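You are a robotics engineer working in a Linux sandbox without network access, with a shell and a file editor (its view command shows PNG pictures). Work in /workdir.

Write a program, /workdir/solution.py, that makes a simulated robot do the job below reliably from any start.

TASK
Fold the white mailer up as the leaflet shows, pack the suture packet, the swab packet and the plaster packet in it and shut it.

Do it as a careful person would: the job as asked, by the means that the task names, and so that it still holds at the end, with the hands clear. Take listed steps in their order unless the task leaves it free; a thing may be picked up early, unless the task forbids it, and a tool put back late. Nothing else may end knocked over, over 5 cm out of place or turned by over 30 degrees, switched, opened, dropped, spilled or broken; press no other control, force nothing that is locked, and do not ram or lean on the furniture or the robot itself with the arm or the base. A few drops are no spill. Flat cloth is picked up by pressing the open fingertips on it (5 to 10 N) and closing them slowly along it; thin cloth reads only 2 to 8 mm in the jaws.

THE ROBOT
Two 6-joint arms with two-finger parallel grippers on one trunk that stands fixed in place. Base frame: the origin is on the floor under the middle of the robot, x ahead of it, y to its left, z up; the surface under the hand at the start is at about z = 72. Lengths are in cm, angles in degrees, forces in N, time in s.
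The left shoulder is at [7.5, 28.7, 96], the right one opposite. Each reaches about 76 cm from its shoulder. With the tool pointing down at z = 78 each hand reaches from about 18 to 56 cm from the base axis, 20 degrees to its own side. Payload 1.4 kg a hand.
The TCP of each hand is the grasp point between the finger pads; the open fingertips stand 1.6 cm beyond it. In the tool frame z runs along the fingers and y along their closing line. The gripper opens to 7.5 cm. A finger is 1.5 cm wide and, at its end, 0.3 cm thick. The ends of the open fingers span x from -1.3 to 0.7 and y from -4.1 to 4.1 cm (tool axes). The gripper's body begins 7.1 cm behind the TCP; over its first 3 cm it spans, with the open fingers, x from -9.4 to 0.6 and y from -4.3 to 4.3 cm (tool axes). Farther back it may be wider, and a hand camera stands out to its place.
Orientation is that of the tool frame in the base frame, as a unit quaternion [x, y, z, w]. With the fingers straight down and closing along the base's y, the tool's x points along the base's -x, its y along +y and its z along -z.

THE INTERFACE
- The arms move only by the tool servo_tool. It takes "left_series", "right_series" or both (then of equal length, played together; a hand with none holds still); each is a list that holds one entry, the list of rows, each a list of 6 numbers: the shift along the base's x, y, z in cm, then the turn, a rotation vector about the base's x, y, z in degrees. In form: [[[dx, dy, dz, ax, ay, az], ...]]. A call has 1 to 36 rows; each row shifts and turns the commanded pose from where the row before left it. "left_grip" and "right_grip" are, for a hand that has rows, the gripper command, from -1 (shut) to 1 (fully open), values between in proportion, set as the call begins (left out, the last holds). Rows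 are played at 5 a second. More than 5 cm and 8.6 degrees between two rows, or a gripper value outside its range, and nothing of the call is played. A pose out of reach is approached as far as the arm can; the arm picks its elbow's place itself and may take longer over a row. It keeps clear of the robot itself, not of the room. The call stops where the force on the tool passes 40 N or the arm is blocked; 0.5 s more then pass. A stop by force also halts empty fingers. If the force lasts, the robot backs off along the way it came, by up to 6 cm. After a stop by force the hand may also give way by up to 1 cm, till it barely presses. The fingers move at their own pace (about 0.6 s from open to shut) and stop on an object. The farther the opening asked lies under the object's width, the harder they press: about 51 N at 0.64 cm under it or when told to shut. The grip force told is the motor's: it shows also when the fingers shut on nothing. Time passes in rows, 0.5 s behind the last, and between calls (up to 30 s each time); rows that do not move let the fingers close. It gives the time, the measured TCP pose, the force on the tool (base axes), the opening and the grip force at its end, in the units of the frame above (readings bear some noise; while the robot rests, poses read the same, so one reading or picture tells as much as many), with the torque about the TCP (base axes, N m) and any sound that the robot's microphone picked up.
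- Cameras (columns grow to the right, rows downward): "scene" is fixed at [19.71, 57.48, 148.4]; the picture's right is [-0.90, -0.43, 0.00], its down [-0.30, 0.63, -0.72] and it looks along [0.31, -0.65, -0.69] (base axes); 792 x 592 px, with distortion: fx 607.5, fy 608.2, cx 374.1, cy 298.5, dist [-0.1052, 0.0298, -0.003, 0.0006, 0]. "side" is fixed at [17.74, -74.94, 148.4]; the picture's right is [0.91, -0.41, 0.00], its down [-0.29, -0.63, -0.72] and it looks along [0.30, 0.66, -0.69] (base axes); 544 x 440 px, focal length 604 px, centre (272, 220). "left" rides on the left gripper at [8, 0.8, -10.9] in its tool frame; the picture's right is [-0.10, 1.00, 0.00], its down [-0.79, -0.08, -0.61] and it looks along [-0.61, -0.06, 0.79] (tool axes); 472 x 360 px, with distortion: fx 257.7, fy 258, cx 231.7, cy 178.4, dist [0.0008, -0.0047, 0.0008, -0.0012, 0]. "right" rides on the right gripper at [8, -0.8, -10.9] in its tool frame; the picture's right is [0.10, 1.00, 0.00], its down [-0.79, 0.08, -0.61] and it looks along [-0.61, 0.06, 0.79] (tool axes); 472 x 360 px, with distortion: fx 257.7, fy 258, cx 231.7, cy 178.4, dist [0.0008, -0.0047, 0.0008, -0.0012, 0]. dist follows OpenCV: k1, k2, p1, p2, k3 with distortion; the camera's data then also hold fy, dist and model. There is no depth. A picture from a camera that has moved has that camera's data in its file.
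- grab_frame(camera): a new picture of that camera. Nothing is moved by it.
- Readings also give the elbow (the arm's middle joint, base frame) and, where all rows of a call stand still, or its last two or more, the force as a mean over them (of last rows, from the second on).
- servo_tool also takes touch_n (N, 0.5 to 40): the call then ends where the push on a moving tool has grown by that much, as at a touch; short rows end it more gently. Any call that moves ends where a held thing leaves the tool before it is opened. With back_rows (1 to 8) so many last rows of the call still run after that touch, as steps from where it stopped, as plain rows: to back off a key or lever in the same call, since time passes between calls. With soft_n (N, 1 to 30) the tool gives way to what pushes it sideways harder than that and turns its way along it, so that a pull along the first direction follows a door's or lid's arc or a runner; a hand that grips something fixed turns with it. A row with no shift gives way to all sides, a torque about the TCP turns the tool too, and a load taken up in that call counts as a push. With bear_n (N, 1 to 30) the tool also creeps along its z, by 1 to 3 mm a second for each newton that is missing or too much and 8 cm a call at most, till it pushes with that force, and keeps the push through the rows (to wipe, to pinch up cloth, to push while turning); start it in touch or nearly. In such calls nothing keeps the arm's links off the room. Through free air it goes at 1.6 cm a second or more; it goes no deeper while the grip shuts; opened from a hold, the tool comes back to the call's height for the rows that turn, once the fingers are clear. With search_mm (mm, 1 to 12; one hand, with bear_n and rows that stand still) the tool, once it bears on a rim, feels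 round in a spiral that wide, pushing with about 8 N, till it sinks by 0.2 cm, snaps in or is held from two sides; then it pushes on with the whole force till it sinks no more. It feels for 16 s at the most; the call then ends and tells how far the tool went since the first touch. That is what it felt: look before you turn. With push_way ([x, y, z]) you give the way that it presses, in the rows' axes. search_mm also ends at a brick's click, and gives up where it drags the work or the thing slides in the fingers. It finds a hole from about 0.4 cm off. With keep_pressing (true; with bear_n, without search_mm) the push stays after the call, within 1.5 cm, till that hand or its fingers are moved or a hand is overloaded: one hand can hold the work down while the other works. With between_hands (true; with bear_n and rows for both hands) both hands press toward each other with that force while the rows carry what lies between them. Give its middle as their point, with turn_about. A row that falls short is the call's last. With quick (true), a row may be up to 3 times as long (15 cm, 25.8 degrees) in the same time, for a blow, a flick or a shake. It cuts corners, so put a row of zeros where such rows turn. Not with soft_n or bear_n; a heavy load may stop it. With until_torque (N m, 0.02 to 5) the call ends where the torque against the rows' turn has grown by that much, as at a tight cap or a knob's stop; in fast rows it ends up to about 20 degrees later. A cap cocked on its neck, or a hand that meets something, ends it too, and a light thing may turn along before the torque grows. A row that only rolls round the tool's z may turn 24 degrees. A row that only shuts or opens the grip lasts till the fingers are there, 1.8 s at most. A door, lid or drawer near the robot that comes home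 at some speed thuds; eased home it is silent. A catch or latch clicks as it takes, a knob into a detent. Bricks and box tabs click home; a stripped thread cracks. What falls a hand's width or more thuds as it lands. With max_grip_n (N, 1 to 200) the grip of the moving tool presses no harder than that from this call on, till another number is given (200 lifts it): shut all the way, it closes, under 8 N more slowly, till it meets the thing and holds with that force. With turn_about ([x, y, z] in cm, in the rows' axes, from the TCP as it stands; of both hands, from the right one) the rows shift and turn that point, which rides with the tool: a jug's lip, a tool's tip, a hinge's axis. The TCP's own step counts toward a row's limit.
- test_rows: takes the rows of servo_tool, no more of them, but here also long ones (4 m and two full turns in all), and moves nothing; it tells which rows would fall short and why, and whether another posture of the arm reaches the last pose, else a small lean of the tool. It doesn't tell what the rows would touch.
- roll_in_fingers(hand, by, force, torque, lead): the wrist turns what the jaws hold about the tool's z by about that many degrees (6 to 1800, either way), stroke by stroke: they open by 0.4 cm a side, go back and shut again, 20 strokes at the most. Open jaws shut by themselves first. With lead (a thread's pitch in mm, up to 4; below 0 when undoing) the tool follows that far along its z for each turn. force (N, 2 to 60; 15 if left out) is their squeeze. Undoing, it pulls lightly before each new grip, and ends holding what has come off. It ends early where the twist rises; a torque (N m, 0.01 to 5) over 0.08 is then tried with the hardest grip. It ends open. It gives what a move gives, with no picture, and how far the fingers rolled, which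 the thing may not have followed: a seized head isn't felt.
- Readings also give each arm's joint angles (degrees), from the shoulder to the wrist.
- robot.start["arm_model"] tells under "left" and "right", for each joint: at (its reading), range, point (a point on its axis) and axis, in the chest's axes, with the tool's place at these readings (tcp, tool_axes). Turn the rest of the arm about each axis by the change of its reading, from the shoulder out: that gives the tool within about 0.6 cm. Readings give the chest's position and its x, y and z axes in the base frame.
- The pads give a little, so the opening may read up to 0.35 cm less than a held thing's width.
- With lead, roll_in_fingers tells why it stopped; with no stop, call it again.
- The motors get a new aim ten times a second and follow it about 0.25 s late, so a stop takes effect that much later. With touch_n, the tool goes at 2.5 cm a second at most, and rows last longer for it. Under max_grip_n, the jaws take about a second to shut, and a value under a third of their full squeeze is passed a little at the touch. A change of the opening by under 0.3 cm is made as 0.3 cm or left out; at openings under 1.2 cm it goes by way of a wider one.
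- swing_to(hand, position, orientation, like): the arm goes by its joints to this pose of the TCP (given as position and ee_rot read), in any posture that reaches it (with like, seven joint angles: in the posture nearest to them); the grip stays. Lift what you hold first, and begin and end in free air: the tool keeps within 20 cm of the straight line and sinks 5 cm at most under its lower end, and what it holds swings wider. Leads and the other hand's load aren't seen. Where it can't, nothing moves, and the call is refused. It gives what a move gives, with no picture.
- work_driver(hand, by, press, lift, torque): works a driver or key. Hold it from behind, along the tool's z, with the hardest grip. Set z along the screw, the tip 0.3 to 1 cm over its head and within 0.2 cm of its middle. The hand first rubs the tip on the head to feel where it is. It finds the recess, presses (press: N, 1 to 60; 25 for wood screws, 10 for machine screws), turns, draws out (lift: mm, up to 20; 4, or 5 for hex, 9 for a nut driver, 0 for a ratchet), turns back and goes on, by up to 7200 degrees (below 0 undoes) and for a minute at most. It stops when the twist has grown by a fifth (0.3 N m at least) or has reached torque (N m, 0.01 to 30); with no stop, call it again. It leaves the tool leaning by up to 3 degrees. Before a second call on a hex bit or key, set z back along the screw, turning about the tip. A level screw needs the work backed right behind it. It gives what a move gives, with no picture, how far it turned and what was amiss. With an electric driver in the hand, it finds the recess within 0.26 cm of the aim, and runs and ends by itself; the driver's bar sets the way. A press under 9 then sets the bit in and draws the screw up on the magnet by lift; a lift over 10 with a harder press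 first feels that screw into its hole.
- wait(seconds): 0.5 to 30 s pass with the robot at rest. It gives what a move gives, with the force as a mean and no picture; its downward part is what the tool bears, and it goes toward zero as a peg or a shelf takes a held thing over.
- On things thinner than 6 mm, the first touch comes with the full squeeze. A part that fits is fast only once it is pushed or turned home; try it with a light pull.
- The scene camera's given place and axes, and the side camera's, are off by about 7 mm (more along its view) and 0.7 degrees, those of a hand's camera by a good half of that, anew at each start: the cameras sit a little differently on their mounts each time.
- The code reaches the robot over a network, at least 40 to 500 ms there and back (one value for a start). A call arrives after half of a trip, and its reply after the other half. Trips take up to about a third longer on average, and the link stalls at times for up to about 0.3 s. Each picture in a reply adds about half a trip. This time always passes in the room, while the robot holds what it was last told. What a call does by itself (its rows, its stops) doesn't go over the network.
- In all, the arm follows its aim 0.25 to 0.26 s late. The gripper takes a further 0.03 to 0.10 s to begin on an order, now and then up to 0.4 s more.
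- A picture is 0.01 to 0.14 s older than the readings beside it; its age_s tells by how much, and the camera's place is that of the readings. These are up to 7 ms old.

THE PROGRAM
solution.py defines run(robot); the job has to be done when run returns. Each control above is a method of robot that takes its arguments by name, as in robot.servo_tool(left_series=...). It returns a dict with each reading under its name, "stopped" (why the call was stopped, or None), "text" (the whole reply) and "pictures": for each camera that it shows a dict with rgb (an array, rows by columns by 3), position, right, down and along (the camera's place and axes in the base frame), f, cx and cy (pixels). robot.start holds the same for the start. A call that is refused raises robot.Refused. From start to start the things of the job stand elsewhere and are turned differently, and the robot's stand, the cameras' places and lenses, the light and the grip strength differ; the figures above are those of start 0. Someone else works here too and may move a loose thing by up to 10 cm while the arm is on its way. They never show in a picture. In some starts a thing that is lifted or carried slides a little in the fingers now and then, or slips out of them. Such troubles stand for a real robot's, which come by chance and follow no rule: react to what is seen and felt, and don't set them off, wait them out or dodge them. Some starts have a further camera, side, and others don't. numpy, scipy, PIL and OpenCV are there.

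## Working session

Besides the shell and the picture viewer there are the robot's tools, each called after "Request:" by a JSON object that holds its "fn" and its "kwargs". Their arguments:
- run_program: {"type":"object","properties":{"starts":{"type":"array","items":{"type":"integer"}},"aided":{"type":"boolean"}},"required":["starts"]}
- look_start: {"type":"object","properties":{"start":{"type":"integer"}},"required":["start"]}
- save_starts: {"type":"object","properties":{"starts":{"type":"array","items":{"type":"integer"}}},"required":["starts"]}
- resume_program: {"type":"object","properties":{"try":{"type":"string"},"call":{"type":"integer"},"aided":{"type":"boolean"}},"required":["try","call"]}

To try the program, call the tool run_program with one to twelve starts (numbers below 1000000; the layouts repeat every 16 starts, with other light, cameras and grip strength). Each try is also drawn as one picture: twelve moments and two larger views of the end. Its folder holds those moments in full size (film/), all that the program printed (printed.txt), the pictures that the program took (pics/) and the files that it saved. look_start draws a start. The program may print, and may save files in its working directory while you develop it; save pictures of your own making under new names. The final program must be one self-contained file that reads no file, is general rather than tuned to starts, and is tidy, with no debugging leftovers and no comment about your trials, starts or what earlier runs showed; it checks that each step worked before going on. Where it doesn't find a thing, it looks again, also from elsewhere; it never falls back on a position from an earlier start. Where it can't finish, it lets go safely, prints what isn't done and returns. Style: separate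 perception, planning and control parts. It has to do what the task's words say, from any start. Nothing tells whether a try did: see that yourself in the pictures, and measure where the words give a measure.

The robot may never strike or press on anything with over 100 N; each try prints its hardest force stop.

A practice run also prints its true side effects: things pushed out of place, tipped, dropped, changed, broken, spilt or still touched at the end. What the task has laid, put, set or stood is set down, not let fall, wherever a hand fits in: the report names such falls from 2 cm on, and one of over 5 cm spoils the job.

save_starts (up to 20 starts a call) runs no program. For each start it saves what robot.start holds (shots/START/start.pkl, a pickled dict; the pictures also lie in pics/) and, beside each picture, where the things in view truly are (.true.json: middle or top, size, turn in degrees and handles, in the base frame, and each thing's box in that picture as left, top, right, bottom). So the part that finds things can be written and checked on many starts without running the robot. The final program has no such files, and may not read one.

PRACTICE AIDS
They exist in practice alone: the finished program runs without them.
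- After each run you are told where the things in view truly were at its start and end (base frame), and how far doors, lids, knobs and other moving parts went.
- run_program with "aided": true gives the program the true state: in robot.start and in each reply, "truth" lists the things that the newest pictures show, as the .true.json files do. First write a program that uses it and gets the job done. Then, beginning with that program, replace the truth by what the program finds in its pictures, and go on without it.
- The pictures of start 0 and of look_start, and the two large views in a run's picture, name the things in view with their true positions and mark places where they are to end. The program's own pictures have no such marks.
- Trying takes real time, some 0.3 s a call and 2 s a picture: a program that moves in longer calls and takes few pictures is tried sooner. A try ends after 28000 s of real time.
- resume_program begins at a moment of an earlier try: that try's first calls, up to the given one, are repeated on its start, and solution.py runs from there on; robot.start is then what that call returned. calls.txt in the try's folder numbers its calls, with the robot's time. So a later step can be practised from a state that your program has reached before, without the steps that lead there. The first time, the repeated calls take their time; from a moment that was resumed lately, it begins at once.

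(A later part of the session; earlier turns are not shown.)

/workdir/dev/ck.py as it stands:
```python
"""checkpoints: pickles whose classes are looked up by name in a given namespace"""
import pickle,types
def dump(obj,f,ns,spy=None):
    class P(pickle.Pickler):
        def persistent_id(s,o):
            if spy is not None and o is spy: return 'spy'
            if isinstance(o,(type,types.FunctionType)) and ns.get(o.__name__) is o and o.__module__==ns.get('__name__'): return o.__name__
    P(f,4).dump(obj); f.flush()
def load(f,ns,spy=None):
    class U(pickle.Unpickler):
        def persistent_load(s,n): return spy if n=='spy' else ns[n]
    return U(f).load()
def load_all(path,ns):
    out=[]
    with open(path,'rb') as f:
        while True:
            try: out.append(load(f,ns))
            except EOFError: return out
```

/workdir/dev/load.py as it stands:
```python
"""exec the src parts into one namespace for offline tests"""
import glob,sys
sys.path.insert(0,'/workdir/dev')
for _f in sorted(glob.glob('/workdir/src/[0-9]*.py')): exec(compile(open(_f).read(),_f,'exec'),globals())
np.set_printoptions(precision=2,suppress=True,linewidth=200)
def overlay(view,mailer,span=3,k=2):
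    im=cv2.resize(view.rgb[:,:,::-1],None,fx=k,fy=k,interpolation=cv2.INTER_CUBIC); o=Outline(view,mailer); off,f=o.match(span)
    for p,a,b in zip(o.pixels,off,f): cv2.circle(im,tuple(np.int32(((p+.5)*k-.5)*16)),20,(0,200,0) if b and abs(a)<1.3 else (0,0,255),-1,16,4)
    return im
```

```bash
cd /workdir && cat src/40_plan.py
```

```text
# ======================================================================================
# Planning: waypoints in the mailer's frame
# ======================================================================================

OPEN = 7.5
DOWN = np.array([0, 0, -1.0])
TIP = np.array([-0.3, 0, 1.6])      # the end of the shut fingers in the tool frame
PADS = np.array([-0.5, 0, 0.8])     # where they hold a packet
MIDDLE = np.array([5, 0, CARD])     # of the flat blank
LEAST_X = 41                        # of the box, once the wrists need room in front of the trunk
SLOW, STEADY, FAST = 0.4, 1.0, 3.0  # cm a row


@dataclass
class Waypoint:
    side: int
    point: np.ndarray
    turn: np.ndarray
    push: np.ndarray    # the force that the hand is to exert there
    at: np.ndarray      # the point of the hand that is meant, in the tool frame
    pace: float


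def raised(goal, height):
    return replace(goal, point=goal.point + [0, 0, height])


def backed(goal, distance):
    """The waypoint moved back along the fingers."""
    return replace(goal, point=goal.point - distance * goal.turn[:, 2])


def posture(camera, pitch=0.0, roll=0.0):
    """Tool axes of a hand that points down, with its camera toward the azimuth `camera`.

    It leans toward its camera by `pitch`, and toward the azimuth camera + 90 by `roll`.
    """
    return about_z(camera) @ rotation([-roll, 0, 0]) @ rotation([0, pitch, 0]) @ np.diag([1.0, -1, -1])


def lowest(turn):
    """The point of the shut fingers' end that meets a level surface first."""
    return TIP + [np.clip(-3 * turn[2, 0], -0.5, 0.5), 0, 0]


def fingertip(turn, which, opening):
    """The same for one open finger's pad: +1 is the one toward which a positive roll leans."""
    return lowest(turn) + [0, -which * opening / 2, 0]


class Place:
    """Makes waypoints for one hand in the mailer's frame, mirrored so that v runs to the hand's side."""

    def __init__(self, mailer, side):
        self.mailer, self.side, self.origin = mailer, side, mailer.origin
        self.mirror = np.diag([1.0, side, 1.0])
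        self.axes = about_z(mailer.yaw) @ self.mirror

    def __call__(self, point, turn, pace=STEADY, push=(0, 0, 0), at=TIP):
        return Waypoint(self.side, self.origin + self.axes @ point, self.axes @ turn @ self.mirror,
                        self.axes @ push, self.mirror @ at, pace)

    def local(self, point):
        return self.axes.T @ (point - self.origin)

    def behind(self, name, spot, gap, folds):
        """The point `gap` off a panel's outer face, at a spot of the flat blank, if it were folded so."""
        turn, shift = self.mailer.with_folds(folds).panel_frames()[name]
        return self.local(turn @ self.mirror @ [*spot, -gap] + shift)

    def sweep(self, name, keys, pace=STEADY):
        """Waypoints behind a panel as it folds, through keys (fold, u, v, gap, posture)."""
        way = []
        for (*first, first_turn), (*last, last_turn) in zip(keys, keys[1:]):
            for share in steps(0, 1, 8 / max(abs(last[0] - first[0]), 8))[bool(way):]:
                fold, u, v, gap = first + share * (np.array(last) - first)
                turn = rotation(share * rotvec_of(last_turn @ first_turn.T)) @ first_turn
                point = self.behind(name, (u, v), gap, {name: fold})
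                way.append(self(np.maximum(point, [-np.inf, -np.inf, 1.2]), turn, pace))
        return way


def parked(side):
    return Place(Mailer(0, 0, 0), side)((30, 33, 24), posture(170), FAST)


def standby(at):
    """Clear of the mailer however it is folded, with the hand's camera on it."""
    if at.mailer.folds[part(at.side, "outer wall")] > 70:
        return at((0, 23, 21), posture(100, 33), FAST)
    return at((-3, 21, 18), posture(100, 20), FAST)


def second_look(mailer, side):
    return Place(mailer, side)((-7, 22, 25), posture(120, 22), FAST)


def table_looks(side):
    """Poses from which a hand's camera sees its half of the table."""
    at = Place(Mailer(0, 0, 0), side)
    return [at((40, 39, 22), posture(185)), at((29, 22, 24), posture(200, -8)), parked(side)]


def facing_robot(mailer, most=0):
    """The mailer as if it were turned about its middle to within so many degrees of straight."""
    yaw = np.clip(wrapped(mailer.yaw), -most, most)
    return mailer.moved_to(*(mailer.origin + (about_z(mailer.yaw) - about_z(yaw)) @ MIDDLE)[:2], yaw)


def calibration_looks(blank, side):
    """Poses over the blank that differ in all joints."""
    x, y, _ = facing_robot(blank).pose
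    at = Place(Mailer(np.clip(x, 37, 43), np.clip(y, -10, 10), 0), side)
    return [at((0, 14, 10), posture(180, 10)), at((0, 12, 10), posture(180, 10, 35)),
            at((-6, 8, 10), posture(90, 25, -30)), at((-4, 8, 10), posture(150, 25, -25)),
            at((10, 13, 11), posture(180, 10, -50)), at((6, 10, 10), posture(90, 30, 35)), at((0, 16, 10), posture(90, 35))]


def route(mailer, goal):
    """The mailer's poses as it is slid to a goal (x, y, yaw): its middle goes straight, and a big turn comes last."""
    turn = wrapped(goal[2] - mailer.yaw)
    first, last = (np.r_[pose[:2], 0] + about_z(pose[2]) @ MIDDLE for pose in (mailer.pose, goal))
    early = np.clip(turn, -25, 25)
    keys = [(first + share * (last - first), share * early) for share in steps(0, 1, 0.1)]
    keys += [(last, turned) for turned in steps(early, turn, 8)[1:]]
    return [mailer.moved_to(*(middle - about_z(mailer.yaw + turned) @ MIDDLE)[:2], wrapped(mailer.yaw + turned))
            for middle, turned in keys]


def needed_room(mailer, goal):
    """The cells that the mailer passes on its way to the work place, and those that the work there takes."""
    x = max(goal[0], LEAST_X)
    work = [np.array([(x + u, side * v) for u, v in half for side in SIDES])
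            for half in (((-19, 29), (3, 29), (8, 21)), ((0, 21), (16, 21), (26, 19)))]
    fingers = np.c_[rectangle(-15, -11, -9, 9), np.zeros(4)] @ about_z(mailer.yaw).T + mailer.origin
    return cells_under([*work, fingers, *(panel for passing in route(mailer, goal) for panel in passing.corners())], 1.5)


@dataclass
class Pinch:
    """How a hand straddles a flap, one finger on the card inside its crease and one behind its edge, and rolls it up."""
    side: int
    crease: tuple           # a point (u, v) of it
    camera: float
    inner: int              # which finger stands on the card
    length: float           # of the flap
    tilt: float = 48
    pitch: tuple = (0, 0)   # at first and at last
    most_inset: float = 2.0
    bite: float = 19

    @property
    def inward(self):
        return self.inner * about_z(self.camera)[:, 1]

    def root(self, fold):
        """Where the inner finger stands."""
        inset = np.clip(OPEN - 0.45 - self.length * cosd(fold) - CARD * sind(fold), 0, self.most_inset)
        return np.array([*self.crease, CARD]) + inset * self.inward

    def waypoint(self, mailer, root, share, opening=OPEN, force=0, pace=STEADY, dip=0):
        turn = posture(self.camera, np.interp(share, (0, 1), self.pitch), self.inner * (share * self.tilt - dip))
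        return Place(mailer, self.side)(root, turn, pace, force * DOWN, fingertip(turn, self.inner, opening))


def front_wall_pinch(arms, mailer):
    """The pinch on the front wall that is in easiest reach where the mailer lies, or None."""
    def strain(pinch):
        root, shortfall = pinch.root(mailer.folds["front wall"]), arms[pinch.side].shortfall
        first = pinch.waypoint(mailer, root, 0, dip=4)
        return max(3, 1.5 * shortfall(first), shortfall(raised(first, 8)), shortfall(pinch.waypoint(mailer, root, 1, 2)))

    best = min((Pinch(side, (-HALF_DEPTH, v), camera, inner, HEIGHT, pitch=(0, pitch))
                for pitch, v, (camera, inner), side in product((20, 30, 5), (5.5, -5.5), ((90, -1), (270, 1)), SIDES)), key=strain)
    return best if strain(best) < 9 else None


def slide_by_front_wall(arms, mailer, goal):
    """The longest stretch of the route that a hand can go with the standing front wall in its fingers.

    Gives the hand's waypoints and the mailer as it then lies.
    """
    poses, best = route(mailer, goal), []
    for inward, pitch, v, (camera, way), side in product((0, 20), (15, 0, 30), (4, -4), ((90, 1), (270, -1)), SIDES):
        point = Place(mailer, side).behind("front wall", (-9.6, v), -CARD / 2, {})
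        turn = posture(camera, pitch, way * (90 - mailer.folds["front wall"] - inward))
        stretch = [Place(pose, side)(point, turn) for pose in poses]
        if arms[side].reaches(stretch[len(best)], stretch[0], slack=3):
            stretch = list(takewhile(lambda pose: arms[side].reaches(pose, raised(pose, 8), slack=4), stretch))
            best = max(best, stretch, key=len)
        if len(best) == len(poses):
            break
    if len(best) < 2:
        raise Trouble("no hand reaches the front wall")
    return best, poses[len(best) - 1]


def packet_grasp(arm, side, packet):
    """The waypoint at which a hand takes a packet across its width, and its pitch; None if it is out of reach."""
    yaws = wrapped(packet.yaw - 90 - 60 * side, 180) + 60 * side + np.array([0, 180 * side])
    for pitch, roll in ((13, 0), (25, 0), (0, 0), (13, 8), (13, -8), (25, 8), (25, -8), (-15, 0)):
        for yaw in yaws:
            goal = Place(Mailer(packet.x, packet.y, yaw), side)((0, 0.5, packet.level + 1.2), posture(90, pitch, roll), at=PADS)
            if arm.reaches(goal, raised(goal, 5), backed(goal, 9)):
                return goal, pitch
    return None


def moved_along(goal, packet, moved):
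    """The waypoint that lies to the moved packet as the given one does to the packet."""
    turn = about_z(wrapped(moved.yaw - packet.yaw, 180))
    return replace(goal, point=[moved.x, moved.y, 0] + turn @ (goal.point - [packet.x, packet.y, 0]), turn=turn @ goal.turn)


def laid_down(side, packet, pitch):
    """The waypoint of a hand that sets down a packet which lies lengthwise ahead."""
    return Place(Mailer(packet.x, packet.y, 90 * side), side)((0, 0.5, 1.3), posture(90, pitch), at=PADS)


def lies_in(packet, cells):
    return (cells_under([packet.corners()]) & cells).any()


def free_spots(arm, side, packet, pitch, needed, others, bare):
    """The packet laid lengthwise ahead on spots that are free and in a hand's reach, the near and roomy ones first."""
    def share(cells, margin):
        return cv2.blur(np.float32(cells), [2 * int((size / 2 + margin) / CELL) + 1 for size in (packet.width, packet.length)])

    taken = needed | cells_under([other.corners() for other in others], 1.2)
    cost = (np.hypot(MAP_X - packet.x, MAP_Y - packet.y) + 6 * np.maximum(np.abs(MAP_Y) - 35, 0) + 0.5 * MAP_X
            + 200 * (1 - share(bare, 3)) + 200 * share(taken, 1.5))
    reach = np.hypot(MAP_X - arm.points[0, 0], MAP_Y - arm.points[0, 1])
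    cost[(share(taken | ~bare, 0.7) > 0) | (np.abs(reach - 42) > 16) | (np.abs(side * MAP_Y - 21) > 21)] = np.inf
    while np.isfinite(cost.min()):
        spot = replace(packet, x=MAP_X.flat[cost.argmin()], y=MAP_Y.flat[cost.argmin()], yaw=0.0)
        if arm.reaches(laid_down(side, spot, pitch), raised(laid_down(side, spot, pitch), 4), slack=3):
            yield spot
        cost[np.hypot(MAP_X - spot.x, MAP_Y - spot.y) < 0.9] = np.inf


def packet_spot(arm, side, packet, pitch, needed, others, bare):
    """The best free spot for a packet that leaves one for the others that are in the way on its side."""
    waiting = [other for other in others if side * other.y > 0 and lies_in(other, needed)]
    for later in (waiting, []):
        for spot in free_spots(arm, side, packet, pitch, needed, others, bare):
            if all(any(free_spots(arm, side, other, 13, needed, [spot], bare)) for other in later):
                return spot
    raise Trouble(f"there is no free spot for the {packet.name}")


EDGES_DOWN = posture(270, -50)      # the fingers' slanting edges lie level
EDGE = np.array([-2.4, 0, -0.3])    # a point of these edges


def on_ears(at, walls, share=1.0):
    """Waypoint and opening of fingers that lie on a side's ears, a share of the way to these folds of the walls.

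    They lie as near to the walls as they can open, since they would slip down the ears' slanting ends.
    """
    def contacts(reach, folds):
        u = min(12.93 - 0.585 * reach, 11.37)
        return np.array([at.behind(ear, (way * u, 9 + reach), -CARD / 2, folds) for ear, way in zip(ears, (-1, 1))])

    def opening(front, back):
        return np.linalg.norm(back - front) - 1.2

    folds, ears = at.mailer.folds, [part(at.side, "front ear"), part(at.side, "back ear")]
    reach = next((reach for reach in steps(2.4, 4, 0.1) if opening(*contacts(reach, {})) < OPEN), 4)
    front, back = contacts(reach, {name: folds[name] + share * (fold - folds[name])
                                   for name, fold in zip([FRONT, BACK, *ears], [*walls, 84, 84])})
    turn = rotation([0, -np.degrees(np.arctan2(*(back - front)[::-2])), 0]) @ EDGES_DOWN
    return at((front + back) / 2, turn, SLOW, at=EDGE), opening(front, back)


def there_and_back(way):
    return way, [replace(goal, pace=max(goal.pace, 1.2)) for goal in way[-2::-1]]


# The ways of shut fingers that get behind a flap and push it so far over that it springs back to square.

def front_wall_way(at):
    upright, turn = posture(90, 25), posture(90, 25, 20)
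    u = -HALF_DEPTH - HEIGHT * cosd(at.mailer.folds["front wall"]) - 1.7
    over = at.sweep("front wall", [(90, -10.3, 0, 0.3, turn), (120, -10.3, 0, 0.3, turn), (152, -10.6, 0, 0.1, upright)])
    return there_and_back([at((u, 14, 13), upright), at((u, 0, 10), upright, FAST), at((u, 0, 2.5), upright),
                           at((min(u + 3, -7.5), 0, 3), turn), *over, replace(over[-1], push=12 * DOWN)])


def back_wall_way(at):
    now, low, high = at.mailer.folds["back wall"], posture(180, 25, -50), posture(180, 10, -45)
    up = at.sweep("back wall", [(now, 23.3, 16, 2.5, low), (now, 23.3, 6.3, 2.5, low), (now + 10, 23.3, 6.3, 1.2, low),
                                (max(now + 15, 90), 23.3, 6.3, 0.6, high)])
    over = at.sweep("back wall", [(95, 23.3, 6.3, 0.6, high), (122, 21, 6.3, 0.4, posture(140, 0, -30)),
                                  (128, 15, 4, 0.4, posture(100, 15, -15)), (132, 10.8, 2, 0.3, posture(90, 20, -10)),
                                  (152, 10.8, 2, 0.1, posture(90, 20))])
    away = at.sweep("back wall", [(75, 23.3, 6.3, 1, high), (75, 23.3, 17, 1, high)], 1.5)
    return [at((10, 21, 16), low), *up, *over, replace(over[-1], push=12 * DOWN)], [*over[::-1], *away]


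def front_ear_way(at):
    name, first = part(at.side, "front ear"), posture(90, 40, 20)
    now = at.mailer.folds[name]
    way = at.sweep(name, [(now, -7.4, 13.2, 2, first), (now + 10, -7.4, 13.2, 0.4, first),
                          (max(now + 15, 90), -7.4, 12.9, 0.5, posture(90, 45, 5)),
                          (156, -7.4, 12.8, 0.2, posture(90, 35, -5))], 0.8)
    return there_and_back([raised(way[0], 9), *way])


def back_ear_way(at):
    name, first = part(at.side, "back ear"), posture(180, 10, -55)
    now = at.mailer.folds[name]
    start = at.sweep(name, [(now, 7.8, 17, 2, first), (now, 7.8, 12.3, 2, first), (now + 10, 7.8, 12.3, 0.6, first),
                            (max(now + 15, 60), 7.8, 12.3, 0.6, posture(180, 20, -52))], 0.8)
    over = at.sweep(name, [(65, 7.8, 12.3, 0.6, posture(180, 20, -52)), (90, 7.8, 12.3, 0.5, posture(180, 28, -50)),
                           (125, 7.8, 12.3, 0.6, posture(180, 42, -40)), (154, 7.8, 12.3, 0.5, posture(180, 44, -25))], 0.8)
    return [at((2, 21, 12), first), *start, *over], [*there_and_back(over)[1], at((1, 18, 8), first, 2)]


def wing_way(at):
    name, first = part(at.side, "lid wing"), posture(180, 10, -55)
    now = at.mailer.folds[name]
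    way = at.sweep(name, [(now, 16.6, 17, 2, first), (now, 16.6, 12.2, 2, first), (now + 10, 16.6, 12.2, 0.6, first),
                          (max(now + 15, 90), 16.6, 11.9, 0.5, posture(180, 28, -55)),
                          (145, 16.6, 11.9, 0.5, posture(180, 42, -48)), (178, 16.6, 12.0, 0.2, posture(180, 45, -45))], 0.8)
    there, back = there_and_back([at((2, 21, 14), first), *way])
    return [*there, replace(there[-1], push=at.axes @ [4, 0, 0])], back
```

```bash
cd /workdir && cat tmp/w1.py && wc -l dev/sim.py && cat dev/e8.py && cat dev/hooks.py
```

```text
import sys; sys.path.insert(0,'/workdir/dev')
from sim import *
def trial(ratio,state,noise=0,seed=0,verbose=False,mu=1.0,pic=False):
    sim,job=make(Mailer(41.5,0,0,folds(front=88,back=88,fe=80,be=80,Lout=90,Ltop=90,Lin=90,**state)),verbose=verbose,noise=noise,seed=seed,mu=mu)
    sim.check=verbose; sim.My[CREASES.index('right wall top')]*=ratio; sim.top[CREASES.index('right wall top')]=max(30,sim.top[CREASES.index('right wall top')])
    job.survey=job.locate
    job.stand_by(*SIDES); job.pin(LEFT,*FLOOR_PIN)
    step(sim,job,f'r{ratio} n{noise} mu{mu} roll',lambda:job.roll_side_wall(RIGHT),ok=('l>floor',))
    n=sim.n
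    if verbose: step(sim,job,'   seat',lambda:job.seat_side_wall(RIGHT),ok=('l>floor',))
    if pic: sim.strip(n-3,n+1,12,eye=(-40,-3,6),at=(0,-9,6),f=800)
A=dict(Rout=32,Rtop=2,Rin=20); B=dict(Rout=50,Rtop=34,Rin=70); C=dict(Rout=48,Rtop=50,Rin=62)
if __name__=='__main__':
    if sys.argv[1]=='a':
        for r in(.9,1.2,1.5): trial(r,A)
        for k in range(4): trial(1.2,A,.25,k,mu=(.5,1)[k%2])
    else:
        trial(1.2,B,verbose=True,pic=True); trial(1.2,C)
        for k in range(4): trial(1.2,B,.25,k,mu=(.5,1)[k%2])
def trace(ratio,state,mu=1.0,noise=0,seed=0):
    sim,job=make(Mailer(41.5,0,0,folds(front=88,back=88,fe=80,be=80,Lout=90,Ltop=90,Lin=90,**state)),verbose=False,mu=mu,noise=noise,seed=seed)
    sim.check=False; sim.My[CREASES.index('right wall top')]*=ratio; sim.top[CREASES.index('right wall top')]=max(30,sim.top[CREASES.index('right wall top')])
    job.stand_by(*SIDES); job.pin(LEFT,*FLOOR_PIN); job.locate(); note=sim.note
    def n2():
        note(); M=sim.mailer(); at=Place(M,RIGHT); a=sim.arm['right']; p,R=a.pose(np.degrees(sim.d.qpos[sim.ja['right']])+a.home); op=sim.d.joint('rightfa').qpos[0]*200
        tips=[at.local(p+R@(fingertip(posture(180,28,-55),w,op)*[1,-1,1]))[1:] for w in(1,-1)]; F=np.zeros(6); tot={}
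        for i,c in enumerate(sim.d.contact):
            g=[sim.m.geom(x).name for x in c.geom]
            if any(x.startswith('r.') for x in g):
                mujoco.mj_contactForce(sim.m,sim.d,i,F); k=[x for x in g if 'r.' in x][0][3]+[x for x in g if 'r.' not in x][0]; w=c.frame.reshape(3,3).T@F[:3]*(1 if 'r.' in g[0] else -1); tot[k]=tot.get(k,0)+(at.axes.T@w)[1:]
        if M.folds['right outer wall']>60: print(sim.n,*[f"{M.folds['right '+n]:.0f}" for n in('outer wall','wall top','inner wall')],np.round(tips[0],1),np.round(tips[1],1),*[f'{k}{np.round(v).astype(int)}' for k,v in tot.items() if abs(v).max()>.3])
    sim.note=n2; job.roll_side_wall(RIGHT)
161 dev/sim.py
import time
_track=track_mailer
def track_mailer(views,before,stirred):
    t=time.process_time(); fit=_track(views,before,stirred); track_mailer.last=f'{len(views)}v {time.process_time()-t:.1f}s {fit.share:.2f}/{fit.expected.sum():.0f}'; return fit
_survey=Job.survey
OVERRIDE=True
def _checked_survey(self,*sides):
    spy=self.crew.robot; lost=None
    try: _survey(self,*sides)
    except Trouble as e: lost=e
    if not spy.truth or getattr(spy.job,'frame',None) is None:
        spy.say(spy.n,'SEEN',track_mailer.last,self.mailer.pose,*[f'{short(n)}={v:.0f}' for n,v in self.mailer.folds.items() if abs(v)>3],'LOST' if lost else '')
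        if lost: raise lost
        return
    T,M,ages=spy.true_mailer(),self.mailer,spy.ages(); d=(M.origin-T.origin)@about_z(T.yaw); dy=wrapped(M.yaw-T.yaw)
    far=SIDE_NAME[-sides[0]] if len(sides)==1 else '#'
    err={n:whole_fold(M,n)-whole_fold(T,n) for n in FLAPS if ages[n]<len(sides) and not n.startswith(far)}
    wrong=[n for n,e in err.items() if abs(e)>15]; off=np.linalg.norm(d)>.9 or abs(dy)>3.5
    spy.say(spy.n,'SEEN',track_mailer.last,f'd {d[0]:.2f} {d[1]:.2f} {dy:.1f}',*[f'{short(n)}{whole_fold(T,n):.0f}{e:+.0f}' for n,e in err.items() if abs(e)>3.5],'WRONG' if wrong or off else '','LOST' if lost else '')
    if OVERRIDE and (wrong or off or lost):
        self.mailer=replace(T,folds={n:T.folds[n] if ages[n]<len(sides) else M.folds[n] for n in CREASES}); self.stirred={}
    elif lost: raise lost
Job.survey=_checked_survey
_take=Crew.take
def _timed_take(self,reply):
    if reply.get('t',0)>1750 and not getattr(self,'late',0): self.late=1; raise GiveUp('dev time limit')
    return _take(self,reply)
Crew.take=_timed_take

# ---------------------------------------------------------------- development hooks
import sys,os,inspect,copy; sys.path.insert(0,'/workdir/dev')
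import ck
np.set_printoptions(precision=1,suppress=True,linewidth=200)
def short(n): return n.replace('white mailer ','').replace('right ','R').replace('left ','L').replace(' wall','').replace('wall ','').replace('front ear','fe').replace('back ear','be').replace('lid wing','wing').replace(' flap','').replace('outer','out').replace('inner','in')
_rtj=Hand.command_for
def _spy_rtj(self,q,at=TIP,push=np.zeros(3)): self.at=at; return _rtj(self,q,at,push)
Hand.command_for=_spy_rtj
_look=Crew.look
def _spy_look(self,camera):
    v=_look(self,camera); s=self.robot
    if isinstance(s,Spy):
        w=copy.copy(v); w.rgb=cv2.imencode('.png',np.ascontiguousarray(v.rgb))[1]; w.grey=w.blocked=None; w.hidden=np.packbits(v.hidden>0)
        ck.dump((s.n,camera,w,s.true_mailer() if s.truth else None,s.job.mailer,{k:t for k,t in s.truth.items() if 'packet' in k},dict(s.job.stirred),inspect.stack(0)[2 if '<' in inspect.stack(0)[1].function else 1].function,s.ages()),s.views,globals())
    return v
Crew.look=_spy_look
class Spy:
    def __init__(s,robot):
        s.robot=robot; s.Refused=robot.Refused; s.start=robot.start; s.n=0; s.log=open('log.txt','w'); s.views=open('views.pkl','wb'); s.truth={}; s.shown={}; s.job=None
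        s.skip_to=None; s.stop_at='#'; s.resumed=robot.start.get('t',1)>0; s.note(s.start)
        if s.resumed:
            run,n,s.skip_to,s.stop_at=open('/workdir/dev/resume.txt').read().split(); s.n=int(n)
            s.old,s.truth,s.start,s.extra=ck.load(open(f'/workdir/runs/{run}/ck_{n}.pkl','rb'),globals(),s)
    def mark(s,label='',extra=None):
        ck.dump((s.job,s.truth,dict(s.start,pictures={}),extra),open(f'ck_{s.n}.pkl','wb'),globals(),s); s.say(s.n,'MARK',label)
    def note(s,r):
        for t in r.get('truth') or []: s.truth[t['name']]=dict(t,n=s.n)
    def ages(s): return {n:s.n-s.truth.get('white mailer '+n,{'n':-999})['n'] for n in CREASES}
    def true_mailer(s):
        m=s.truth['white mailer']; f=dict(s.job.mailer.folds) if s.job.mailer else dict.fromkeys(CREASES,0.)
        f.update({n:s.truth['white mailer '+n]['now'] for n in CREASES if 'white mailer '+n in s.truth})
        M=Mailer(*m['centre'][:2],wrapped(m['yaw']+90),f)
        if getattr(s.job,'frame',None) is not None: a,b=s.job.frame; M=M.moved_to(*(b.origin+about_z(b.yaw-a.yaw)@(M.origin-a.origin))[:2],wrapped(M.yaw+b.yaw-a.yaw))
        return M
    def say(s,*a): print(*a,file=s.log,flush=True)
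    def __getattr__(s,name):
        def call(**a):
            s.n+=1; r=getattr(s.robot,name)(**a); s.note(r); who=[f.function for f in inspect.stack(0)[1:7] if f.function not in('play','take','<listcomp>','run','_spy_look')][:2]; txt=''
            if 'white mailer' in s.truth:
                m=s.true_mailer(); ch={n:v for n,v in m.folds.items() if abs(v-s.shown.get(n,0))>2}; s.shown.update(ch); tilt=s.truth['white mailer']['tilt']
                txt=f"box {m.x:.1f} {m.y:.1f} {m.yaw:.0f}{' T%d'%tilt if tilt>1 else ''} | "+' '.join(f'{short(n)}={v:.0f}' for n,v in ch.items())
            else: m=s.job.mailer
            for side,h in s.job.crew.hands.items():
                if h.name+'_series' in a and m is not None:
                    h.read(r); P=Place(m,side)
                    at=getattr(h,'at',TIP); at=at if abs(at[1])<.01 else np.array([at[0],np.sign(at[1])*h.opening/2,at[2]])
                    txt+=f" | {h.name[0]} {P.local(h.point(at))} F{np.round(P.axes.T@-h.force).astype(int)} op{h.opening:.1f}"+(f" g{h.squeeze:.0f}" if h.squeeze>1 and h.opening>.05 else '')
            s.say(f"{s.n} t{r.get('t',0):.0f} {'<'.join(who)}",txt,*[f'{k}:{v}' for k,v in r.items() if not k.startswith(('left_','right_','chest','left joints','right joints','stopped in')) and k not in('text','t','truth','pictures','taken') and v]); return r
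        return call
def dev_job(robot):
    spy=Spy(robot); job=spy.job=Job(spy)
    if spy.resumed:
        crew=job.crew; job.__dict__.update(spy.old.__dict__); crew.__dict__.update(job.crew.__dict__); job.crew=crew
    return spy,job

_achieve=Job.achieve
def _spy_achieve(self,what,done,step,*a,tries=4):
    spy=self.crew.robot
    if spy.skip_to and spy.skip_to not in what: return
    spy.skip_to=None
    if spy.stop_at in what: raise GiveUp('dev stop')
    def logged(*a):
        if 'straight' not in what or True: spy.mark(what)
        try: step(*a)
        except Trouble as e: spy.say(spy.n,'TROUBLE',e); raise
    _achieve(self,what,done,logged,*a,tries=tries)
Job.achieve=_spy_achieve
_bear=Job.get_bearings
def _spy_bear(self):
    _bear(self); spy=self.crew.robot
    if spy.truth:
        t=spy.true_mailer(); self.frame=t,self.mailer
        spy.say(spy.n,'BEARINGS off',self.mailer.pose-t.pose,'station',self.station,list(self.crew.fixed_poses),*[f"{k[:3]} {np.hypot(p.x-spy.truth[k]['centre'][0],p.y-spy.truth[k]['centre'][1]):.1f}" for k,p in self.packets.items() if k in spy.truth])
    for h in self.crew.hands.values(): spy.say('cal',h.arm.errors)
Job.get_bearings=_spy_bear
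def run(robot):
    spy,job=dev_job(robot)
    try: job.do(); print('DONE')
    except GiveUp as e: print('GAVE UP',e)
    spy.mark('end')
    with suppress(Trouble): job.crew.swing(*map(parked,SIDES),openings=dict.fromkeys(SIDES,OPEN))
    job.crew.look('scene')
```

```bash
cd /workdir && sed -n '/def roll_side_wall/,/def slide/p' tmp/src_ctx12/60_moves.py; cat dev/sim.py
```

```text
    def roll_side_wall(self, side):
        """Pushes the outer wall upright, rolls the inner wall over the ears and presses the narrow top flat.

        The upper finger works close to the top, so that the top's own crease gives and not only the inner wall's.
        """
        crew, at, outer = self.crew, self.place(side), part(side, "outer wall")
        now, leaning, opening = self.mailer.folds[outer], posture(180, 28, -58), 3.2

        def on_outer_wall(v, z, lean, inward=0, down=0, pace=0.5):
            turn = posture(180, 28, -lean)
            return at((SIDE_WALL_U, v, z), turn, pace, (0, -inward, -down), fingertip(turn, -1, opening))

        name, v, finger = (outer, 14.5, -1) if self.mailer.bend(side) > 80 else (part(side, "inner wall"), 18.5, 1)
        up = [at(at.behind(name, (SIDE_WALL_U, v), 0.1, {outer: rise}), leaning, at=fingertip(leaning, finger, opening))
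              for rise in steps(now, max(now, 80), 15)]
        outside = replace(up[0], point=up[0].point + at.axes @ [0, 2.5, 0.5], pace=2)
        crew.swing(backed(outside, 5), openings={side: opening})
        crew.approach(outside)
        on_ridge = on_outer_wall(9.6, 3.6, 58, 0, 12)
        crew.follow(*up, on_outer_wall(9.4, 5.2, 58, 2), rest=2, max_grip_n=200)
        crew.follow(on_outer_wall(9.6, 4.5, 58, 0, 6), on_ridge)
        _, v, z = at.local(crew.hands[side].point(on_ridge.at))
        crew.follow(on_outer_wall(v, z - 0.4, 58, 1, 30), rest=2)
        crew.follow(on_outer_wall(9.5, 3.4, 55, 0, 6, 2), on_outer_wall(9.6, 3, 25, 0, 2, STEADY))

    def seat_side_wall(self, side):
        """Squeezes the two layers of a side wall together and presses them down, so that the tabs click home."""
        crew, hand, clicks = self.crew, self.crew.hands[side], self.crew.clicks
        crew.follow(self.astride(side, 8.2, 1.3))
        crew.follow(self.astride(side, 8.7, 1.3), openings={side: 2}, max_grip_n=30)
        for _ in range(4):
            crew.follow(self.astride(side, 9, 1.4), openings={side: 0}, max_grip_n=45, rest=4)
            if hand.opening < 1.15:
                break
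            crew.follow(self.astride(side, 9, 1.4, 10), self.astride(side, 9, 1.7))
        for squeeze, force in ((10, 24), (12, 26)):
            if crew.clicks < clicks + 2:
                crew.grip(side, 0, squeeze, rest=2)
                crew.follow(self.astride(side, 9, 1.2, force), rest=2)
                crew.follow(self.astride(side, 9, 1.4))
        for opening, v in ((3.5, 8.7), (5.5, 8.5), (OPEN, 8.5)):
            crew.follow(self.astride(side, v, 2.8), openings={side: opening}, max_grip_n=200)
        crew.follow(self.astride(side, 8.5, 7), self.astride(side, 9, 11), replace(self.astride(side, 14, 14), pace=FAST))

    def slide(self, way, arrived):
"""Own MuJoCo stand-in of robot + mailer, for designing moves. Sim(start, mailer) acts as `robot`."""
import mujoco, pickle, copy
from load import *
import geo
from scipy.spatial.transform import Rotation as Rot
ST=pickle.load(open('/workdir/shots/10/start.pkl','rb'))
def f(v): return ' '.join(f'{x:.5f}' for x in np.ravel(v))
def short(n): return n.replace('white mailer ','').replace('right ','R').replace('left ','L').replace(' wall','').replace('wall ','').replace('front ear','fe').replace('back ear','be').replace('lid wing','wing').replace(' flap','').replace('outer','out').replace('inner','in')
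def clen(n): return {'front':18.2,'back':18.2,'lid':16.7,'tuck':15.8,'fe':5.5,'be':5.5,'out':10.8,'top':10.3,'in':10.3,'wing':9.5}[short(n).lstrip('LR')]
PACK={'suture':(9.5,4.8),'swab':(7,5.4),'plaster':(8.5,4.2)}
class Sim:
    class Refused(Exception): pass
    def __init__(s,mailer,q0=None,packets={},mu=1.3,lag=.5,card=.45):
        s.arm={h:Arm(ST,g) for h,g in(('left',1),('right',-1))}; A='';B='';ACT='';EQ=''; s.verts={}
        def mesh(name,v,extra):
            nonlocal A
            A+=f'<mesh name="{name}" vertex="{f(v/100)}"/>'; s.verts[name]=v
            return f'<geom name="{name}" type="mesh" mesh="{name}" {extra}/>'
        for h,a in s.arm.items():
            P=geo.arm_parts(geo.KIN[h],h,a.home,0); on={1:['upper'],2:['fore','elbow'],3:['j4','l4','j5'],4:[],5:['plate','motor','crank','bar','cam']}
            ex=f'contype="2" conaffinity="0" priority="1" mass="0.001" condim="3" friction="{mu}"'
            for i in range(6):
                B+=f'<body name="{h}{i}" gravcomp="1"><inertial pos="{f(a.points[i]/100)}" mass=".05" diaginertia=".001 .001 .001"/><joint name="{h}{i}" pos="{f(a.points[i]/100)}" axis="{f(a.axes[i])}" armature="{STIFFNESS[i]*.002}" damping="{STIFFNESS[i]*.08}" frictionloss="{STIFFNESS[i]*np.radians(FRICTION_LAG[i])*lag}" solreffriction=".004 1" solimpfriction=".99 .999 .001"/>'
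                for k in on.get(i,[]): B+=mesh(f'{h[0]}.{k}',P[k],ex)
                ACT+=f'<position name="{h}{i}" joint="{h}{i}" kp="{STIFFNESS[i]}"/>'
            for sg,n in((1,'fa'),(-1,'fb')):
                B+=f'<body name="{h}{n}" gravcomp="1"><inertial pos="{f(a.tcp/100)}" mass=".03" diaginertia="1e-5 1e-5 1e-5"/><joint name="{h}{n}" type="slide" axis="{f(sg*a.tool[:,1])}" range="0 .0375" armature=".3" damping="20"/>'+''.join(mesh(f'{h[0]}.{n}{j}',P[f'{n}{j}'],ex) for j in range(4))+'</body>'
            B+='</body>'*6; ACT+=f'<position name="{h}g" joint="{h}fa" kp="16000" kv="100" forcerange="-100 100"/>'; EQ+=f'<joint joint1="{h}fa" joint2="{h}fb" solref=".004 1" solimp=".99 .999 .001"/>'
        def panel(n):
            p=PANELS[n]; o=p.outline
            x=f'<body name="{short(n)}">'+('<freejoint name="box"/>' if n=='floor' else f'<joint name="{short(n)}" pos="{f([p.crease[0]/100,p.crease[1]/100,.0015])}" axis="{f([*p.axis,0])}" range="-40 172" armature="2e-5" damping="{clen(n)*3e-4}" stiffness=".5" frictionloss=".001" solreffriction=".004 1" solimpfriction=".99 .999 .001"/>')
            ex=f'contype="1" conaffinity="3" density="150" friction="{card}" condim="3"'
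            if short(n) in('Lin','Rin'): o=o-[0,.08]*np.sign(o)*(np.abs(o)>20)
            if len(o)==4 and 'inner' not in n:
                lo,hi=o.min(0),o.max(0); s.verts[short(n)]=np.array([[*a,z] for a in o for z in(0,.3)])
                x+=f'<geom name="{short(n)}" type="box" pos="{f([*(lo+hi)/200,.0015])}" size="{f([*(hi-lo)/200,.0015])}" {ex}/>'
            else: x+=mesh(short(n),np.array([[*a,z] for a in o for z in(0,.3)]),ex)
            return x+''.join(panel(c) for c in CREASES if PANELS[c].parent==n)+'</body>'
        B+=panel('floor')
        for n,(x,y,yaw) in packets.items():
            L,W=PACK[n]; s.verts[n]=geo.boxv([-L/2,L/2],[-W/2,W/2],[-.8,.8]); B+=f'<body name="{n}" pos="{x/100} {y/100} .728" euler="0 0 {yaw}"><freejoint/><geom name="{n}" type="box" size="{L/200} {W/200} .008" mass=".015" contype="1" conaffinity="3" friction=".5"/></body>'
        s.m=m=mujoco.MjModel.from_xml_string(f'<mujoco><option timestep=".002" integrator="implicitfast" cone="elliptic" impratio="20"/><default><geom solref=".004 1" solimp=".97 .999 .0005"/></default><asset>{A}</asset><worldbody><geom name="table" type="plane" pos="0 0 .72" size="2 2 .1" contype="1" conaffinity="3" friction=".45"/>{B}</worldbody><actuator>{ACT}</actuator><equality>{EQ}</equality></mujoco>')
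        s.d=d=mujoco.MjData(m); adr=lambda n:m.joint(n).qposadr[0]
        s.ja={h:[adr(f'{h}{i}') for i in range(6)] for h in s.arm}; s.ca=np.array([adr(short(n)) for n in CREASES]); s.cj=np.array([m.joint(short(n)).id for n in CREASES]); s.ba=adr('box')
        s.My=np.array([clen(n)*.007 for n in CREASES]); s.rest=np.array([mailer.folds[n] for n in CREASES],float); s.top=s.rest/.56+10; s.locked=set()
        d.qpos[s.ca]=np.radians(s.rest); d.qpos[s.ba:s.ba+7]=[*mailer.origin/100,cosd(mailer.yaw/2),0,0,sind(mailer.yaw/2)]
        s.q={};s.cmd={};s.g={};s.gt={}
        for h,g in(('left',1),('right',-1)):
            w=parked(g); a=s.arm[h]; s.q[h]=a.solve(w.point,w.turn,np.array(ST[h+'_joint angles'])[JOINTS],TIP,a.limits); s.cmd[h]=a.pose(s.q[h]); s.g[h]=s.gt[h]=7.5
            d.qpos[s.ja[h]]=np.radians(s.q[h]-a.home); d.qpos[adr(h+'fa')]=d.qpos[adr(h+'fb')]=.0375
        for side in(1,-1):
            if mailer.folds[part(side,'wall top')]==90: s.locked.add(side)
        s.n=0; s.film=[]; s.touch={}; s.guard=[]; s.tick(); s.start=dict(ST,**s.reply())
    def mailer(s):
        p=s.d.qpos[s.ba:s.ba+7]; R=Rot.from_quat(p[[4,5,6,3]]).as_matrix(); s.tilt=np.degrees(np.arccos(min(1,R[2,2])))
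        return Mailer(p[0]*100,p[1]*100,np.degrees(np.arctan2(R[1,0],R[0,0])),dict(zip(CREASES,np.degrees(s.d.qpos[s.ca]))))
    def tick(s):
        m,d=s.m,s.d; th=np.degrees(d.qpos[s.ca]); s.top=np.maximum(s.top,np.abs(th)); rg=.44*s.top+5.6; s.rest=np.clip(s.rest,th-rg,th+rg)
        k=s.My*np.interp(s.top,(12,28),(s.unbroken,1))/np.radians(rg); rest=s.rest.copy(); m.dof_frictionloss[m.jnt_dofadr[s.cj]]=s.My*.12
        for side in(1,-1):
            i=[CREASES.index(part(side,n)) for n in('outer wall','wall top','inner wall')]
            if side not in s.locked and abs(th[i[0]]-90)<7 and abs(th[i].sum()-270)<6: s.locked.add(side); s.sound='click'
            if side in s.locked: k[i]=3; rest[i]=90
        m.jnt_stiffness[s.cj]=k; m.qpos_spring[s.ca]=np.radians(rest)
        for h,a in s.arm.items():
            i=m.actuator(h+'0').id; d.ctrl[i:i+6]=np.radians(s.q[h]-a.home); s.g[h]+=np.clip(s.gt[h]-s.g[h],-.2,.2); d.ctrl[i+6]=s.g[h]/200-(.003 if s.g[h]<.01 else 0)
        mujoco.mj_step(m,d,10)
    def note(s):
        m,d=s.m,s.d; F=np.zeros(6); tot={}
        for i,c in enumerate(d.contact):
            a,b=sorted(m.geom(g).name for g in c.geom); 
            if '.' in b: a,b=b,a
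            if '.' in a or s.all and 'table' not in(a,b):
                mujoco.mj_contactForce(m,d,i,F); tot[a+'>'+b]=tot.get(a+'>'+b,0)+np.linalg.norm(F[:3])
        for k,v in tot.items():
            if v>.05: s.touch[k]=max(s.touch.get(k,0),v)
        s.film.append((s.n,d.qpos.copy()))
        if s.watch and len(s.film)%s.every==0:
            M=s.mailer(); t=' '.join(f'{k}:{v:.1f}' for k,v in tot.items() if v>.05 and k[0] in s.who)
            if t: print('    ',s.n,f'{M.x:.1f} {M.yaw:.1f} T{s.tilt:.0f}',' '.join(f'{short(n)}={v:.0f}' for n,v in M.folds.items() if short(n) in s.watch),t)
    unbroken=3; watch=(); every=2; who='l'
    all=False; check=True; avoid=()
    def reply(s,**more):
        r=dict(stopped=None,t=s.d.time,pictures={},**more)
        if getattr(s,'sound',None): r['heard']=s.sound; s.sound=None
        for h,a in s.arm.items():
            q=np.degrees(s.d.qpos[s.ja[h]])+a.home; p,R=a.pose(q)
            r.update({h+'_position':p,h+'_ee_rot':Rot.from_matrix(R).as_quat(),h+'_joint angles':np.insert(q,2,0),h+'_opening':round(s.d.joint(h+'fa').qpos[0]*200,2),h+'_wrist_force':np.zeros(3),h+'_grasp_force':max(0,-s.d.actuator(h+'g').force[0]/2)})
        return r
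    def servo_tool(s,max_grip_n=None,**a):
        s.n+=1; s.touch={}; s.guard=[]; H=[h for h in s.arm if h+'_series' in a]; n=len(a[H[0]+'_series'][0]); worst=[(9,),(9,),(9,)]; more={}
        for h in H:
            if h+'_grip' in a: s.gt[h]=(a[h+'_grip']+1)*3.75
            if max_grip_n: s.m.actuator(h+'g').forcerange=np.array([-2,2])*min(max_grip_n,51)
        for i in range(n):
            q0=dict(s.q); q1=dict(s.q)
            for h in H:
                r=np.array(a[h+'_series'][0][i]); s.cmd[h]=s.cmd[h][0]+r[:3],rotation(r[3:])@s.cmd[h][1]
                q=s.arm[h].solve(*s.cmd[h],s.q[h],np.zeros(3),s.arm[h].limits+[[-2],[2]])
                if q is None: more['out of reach']=1
                else: q1[h]=q
            for t in np.arange(1,11)/10: s.q={h:q0[h]+t*(q1[h]-q0[h]) for h in q0}; s.tick()
            s.note()
            if s.check and (i%3==0 or i==n-1):
                A={h:geo.arm_parts(geo.KIN[h],h,s.q[h],s.g[h]) for h in s.q}
                worst[0]=min(worst[0],geo.nearest(A['left'],A['right'],3),key=lambda x:x[0])
                for h in H: worst[1]=min(worst[1],geo.nearest({k:v for k,v in A[h].items() if k!='upper'},{'beam':geo.BEAM},3),key=lambda x:x[0])
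                if s.avoid:
                    B={n:s.verts[n]@s.d.xmat[s.m.geom(n).bodyid[0]].reshape(3,3).T+s.d.xpos[s.m.geom(n).bodyid[0]]*100 for n in s.avoid}
                    for h in H: worst[2]=min(worst[2],geo.nearest({k:v for k,v in A[h].items() if k!='upper'},B,3),key=lambda x:x[0])
        s.guard=[f'GUARD {w[0]:.1f} {w[1]} {w[2]}' for w in worst if w[0]<2.5]
        for _ in range(25): s.tick()
        s.note(); return s.reply(**more)
    def wait(s,seconds):
        s.n+=1; s.touch={}; s.guard=[]
        for _ in range(int(seconds*50)): s.tick()
        s.note(); return s.reply()
    def picture(s,qpos,eye,at=(0,0,6),f=620,W=400,H=310):
        m=s.m; d=mujoco.MjData(m); d.qpos[:]=qpos; mujoco.mj_kinematics(m,d); parts=[]; c=np.r_[qpos[s.ba:s.ba+2]*100,72]
        for n,v in s.verts.items():
            if n[2:] in('upper','elbow','fore'): continue
            b=m.geom(n).bodyid[0]; col=(200,140,110) if n[:2]=='l.' else (110,180,110) if n[:2]=='r.' else (170,220,255) if n[1:] in('fe','be','wing') else (255,230,200) if n[1:] in('in','top') else (60,60,230) if n in PACK else (250,250,250)
            parts.append((v@d.xmat[b].reshape(3,3).T+d.xpos[b]*100,col))
        return geo.draw(geo.vcam(c+eye,c+at,f,W,H),parts)
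    def strip(s,first=0,last=10**9,k=8,eye=(-42,8,34),cols=4,**kw):
        fr=[x for x in s.film if first<=x[0]<=last]; ims=[]
        for i in np.linspace(0,len(fr)-1,k).astype(int):
            im=s.picture(fr[i][1],np.array(eye),**kw); cv2.putText(im,str(fr[i][0]),(4,16),0,.5,(0,0,255),1); ims.append(im)
        cv2.imwrite('/workdir/tmp/m.png',np.vstack([np.hstack(ims[i:i+cols]) for i in range(0,k,cols)]))
def folds(**k): return {n:k.get(short(n),k.get(short(n).lstrip('LR').replace('in','inn') if short(n)[1:]=='in' else short(n).lstrip('LR'),0.)) for n in CREASES}
def make(mailer,verbose=True,noise=0,seed=0,lag=.5,**kw):
    "a Job on a fresh sim, located by the truth"
    import load
    load.SAG[:]=0; load.FLEX[:]=0; load.BACKLASH[:]=0
    sim=Sim(mailer,lag=1,**kw); job=Job(sim); rng=np.random.default_rng(seed); last={}
    def locate(*a,**k):
        m=sim.mailer(); e=rng.normal(size=3)*noise*[.5,.5,2]; job.mailer=Mailer(m.x+e[0],m.y+e[1],m.yaw+e[2],{n:v+rng.normal()*noise*8 for n,v in m.folds.items()})
    for hand in job.crew.hands.values(): hand.arm.errors[12:15]=rng.normal(size=3)*noise; hand.arm.errors[3:6]=rng.normal(size=3)*noise
    job.locate=locate; locate(); take=job.crew.take
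    def logged(r):
        m=sim.mailer(); ch={n:v for n,v in m.folds.items() if abs(v-last.get(n,mailer.folds[n]))>2}; last.update(ch)
        if verbose and (ch or sim.touch or sim.guard): print(f"{sim.n} t{r['t']:.0f} box {m.x:.1f} {m.y:.1f} {m.yaw:.1f}{' TILT%.0f'%sim.tilt if sim.tilt>2 else ''} |",' '.join(f'{short(n)}={v:.0f}' for n,v in ch.items()),'|',' '.join(f'{k}:{v:.1f}' for k,v in sim.touch.items()),*sim.guard,r.get('heard',''))
        return take(r)
    job.crew.take=logged
    return sim,job

def step(sim,job,label,fn,ok=()):
    "runs fn; prints the state after it, and the hand contacts (max force), those of other parts than fingers marked"
    T={}; G={}; take=job.crew.take; m0=sim.mailer(); top=dict(m0.folds); tilt=[0]; n0=sim.n+1; S=[]
    def logged(r):
        for k,v in sim.touch.items():
            a,b=k.split('>'); k=(a[0] if a[2:4] in('fa','fb') else '!'+a if '.' in a else a)+'>'+b
            if v>T.get(k,(0,))[0]: T[k]=(v,sim.n)
        for g in sim.guard: _,d,*w=g.split(); w='-'.join(w); G[w]=min(G.get(w,(9,)),(float(d),sim.n))
        m=sim.mailer(); tilt[0]=max(tilt[0],sim.tilt); S.extend([r['heard']] if r.get('heard') else []); return take(r)
    job.crew.take=logged; f0=len(sim.film); job.locate()
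    try: fn()
    except Trouble as e: print('  TROUBLE',e)
    job.crew.take=take; m=sim.mailer(); Q=np.degrees([q[sim.ca] for _,q in sim.film[f0:]]).reshape(-1,len(CREASES))
    ch=[f'{short(n)}={m.folds[n]:.0f}({lo:.0f}..{hi:.0f})' for n,lo,hi in zip(CREASES,Q.min(0),Q.max(0)) if hi-lo>6] if len(Q) else []
    print(f"{label} [{n0}-{sim.n}] t{sim.d.time:.0f} box {m.x:.1f} {m.y:.1f} {m.yaw:.0f}{' T%d'%tilt[0] if tilt[0]>2 else ''}",*ch,'|',*[f'{k}:{v:.0f}@{n}' for k,(v,n) in T.items() if k not in ok and v>.3],*[f'G:{k}={d}@{n}' for k,(d,n) in G.items()],*S)
```

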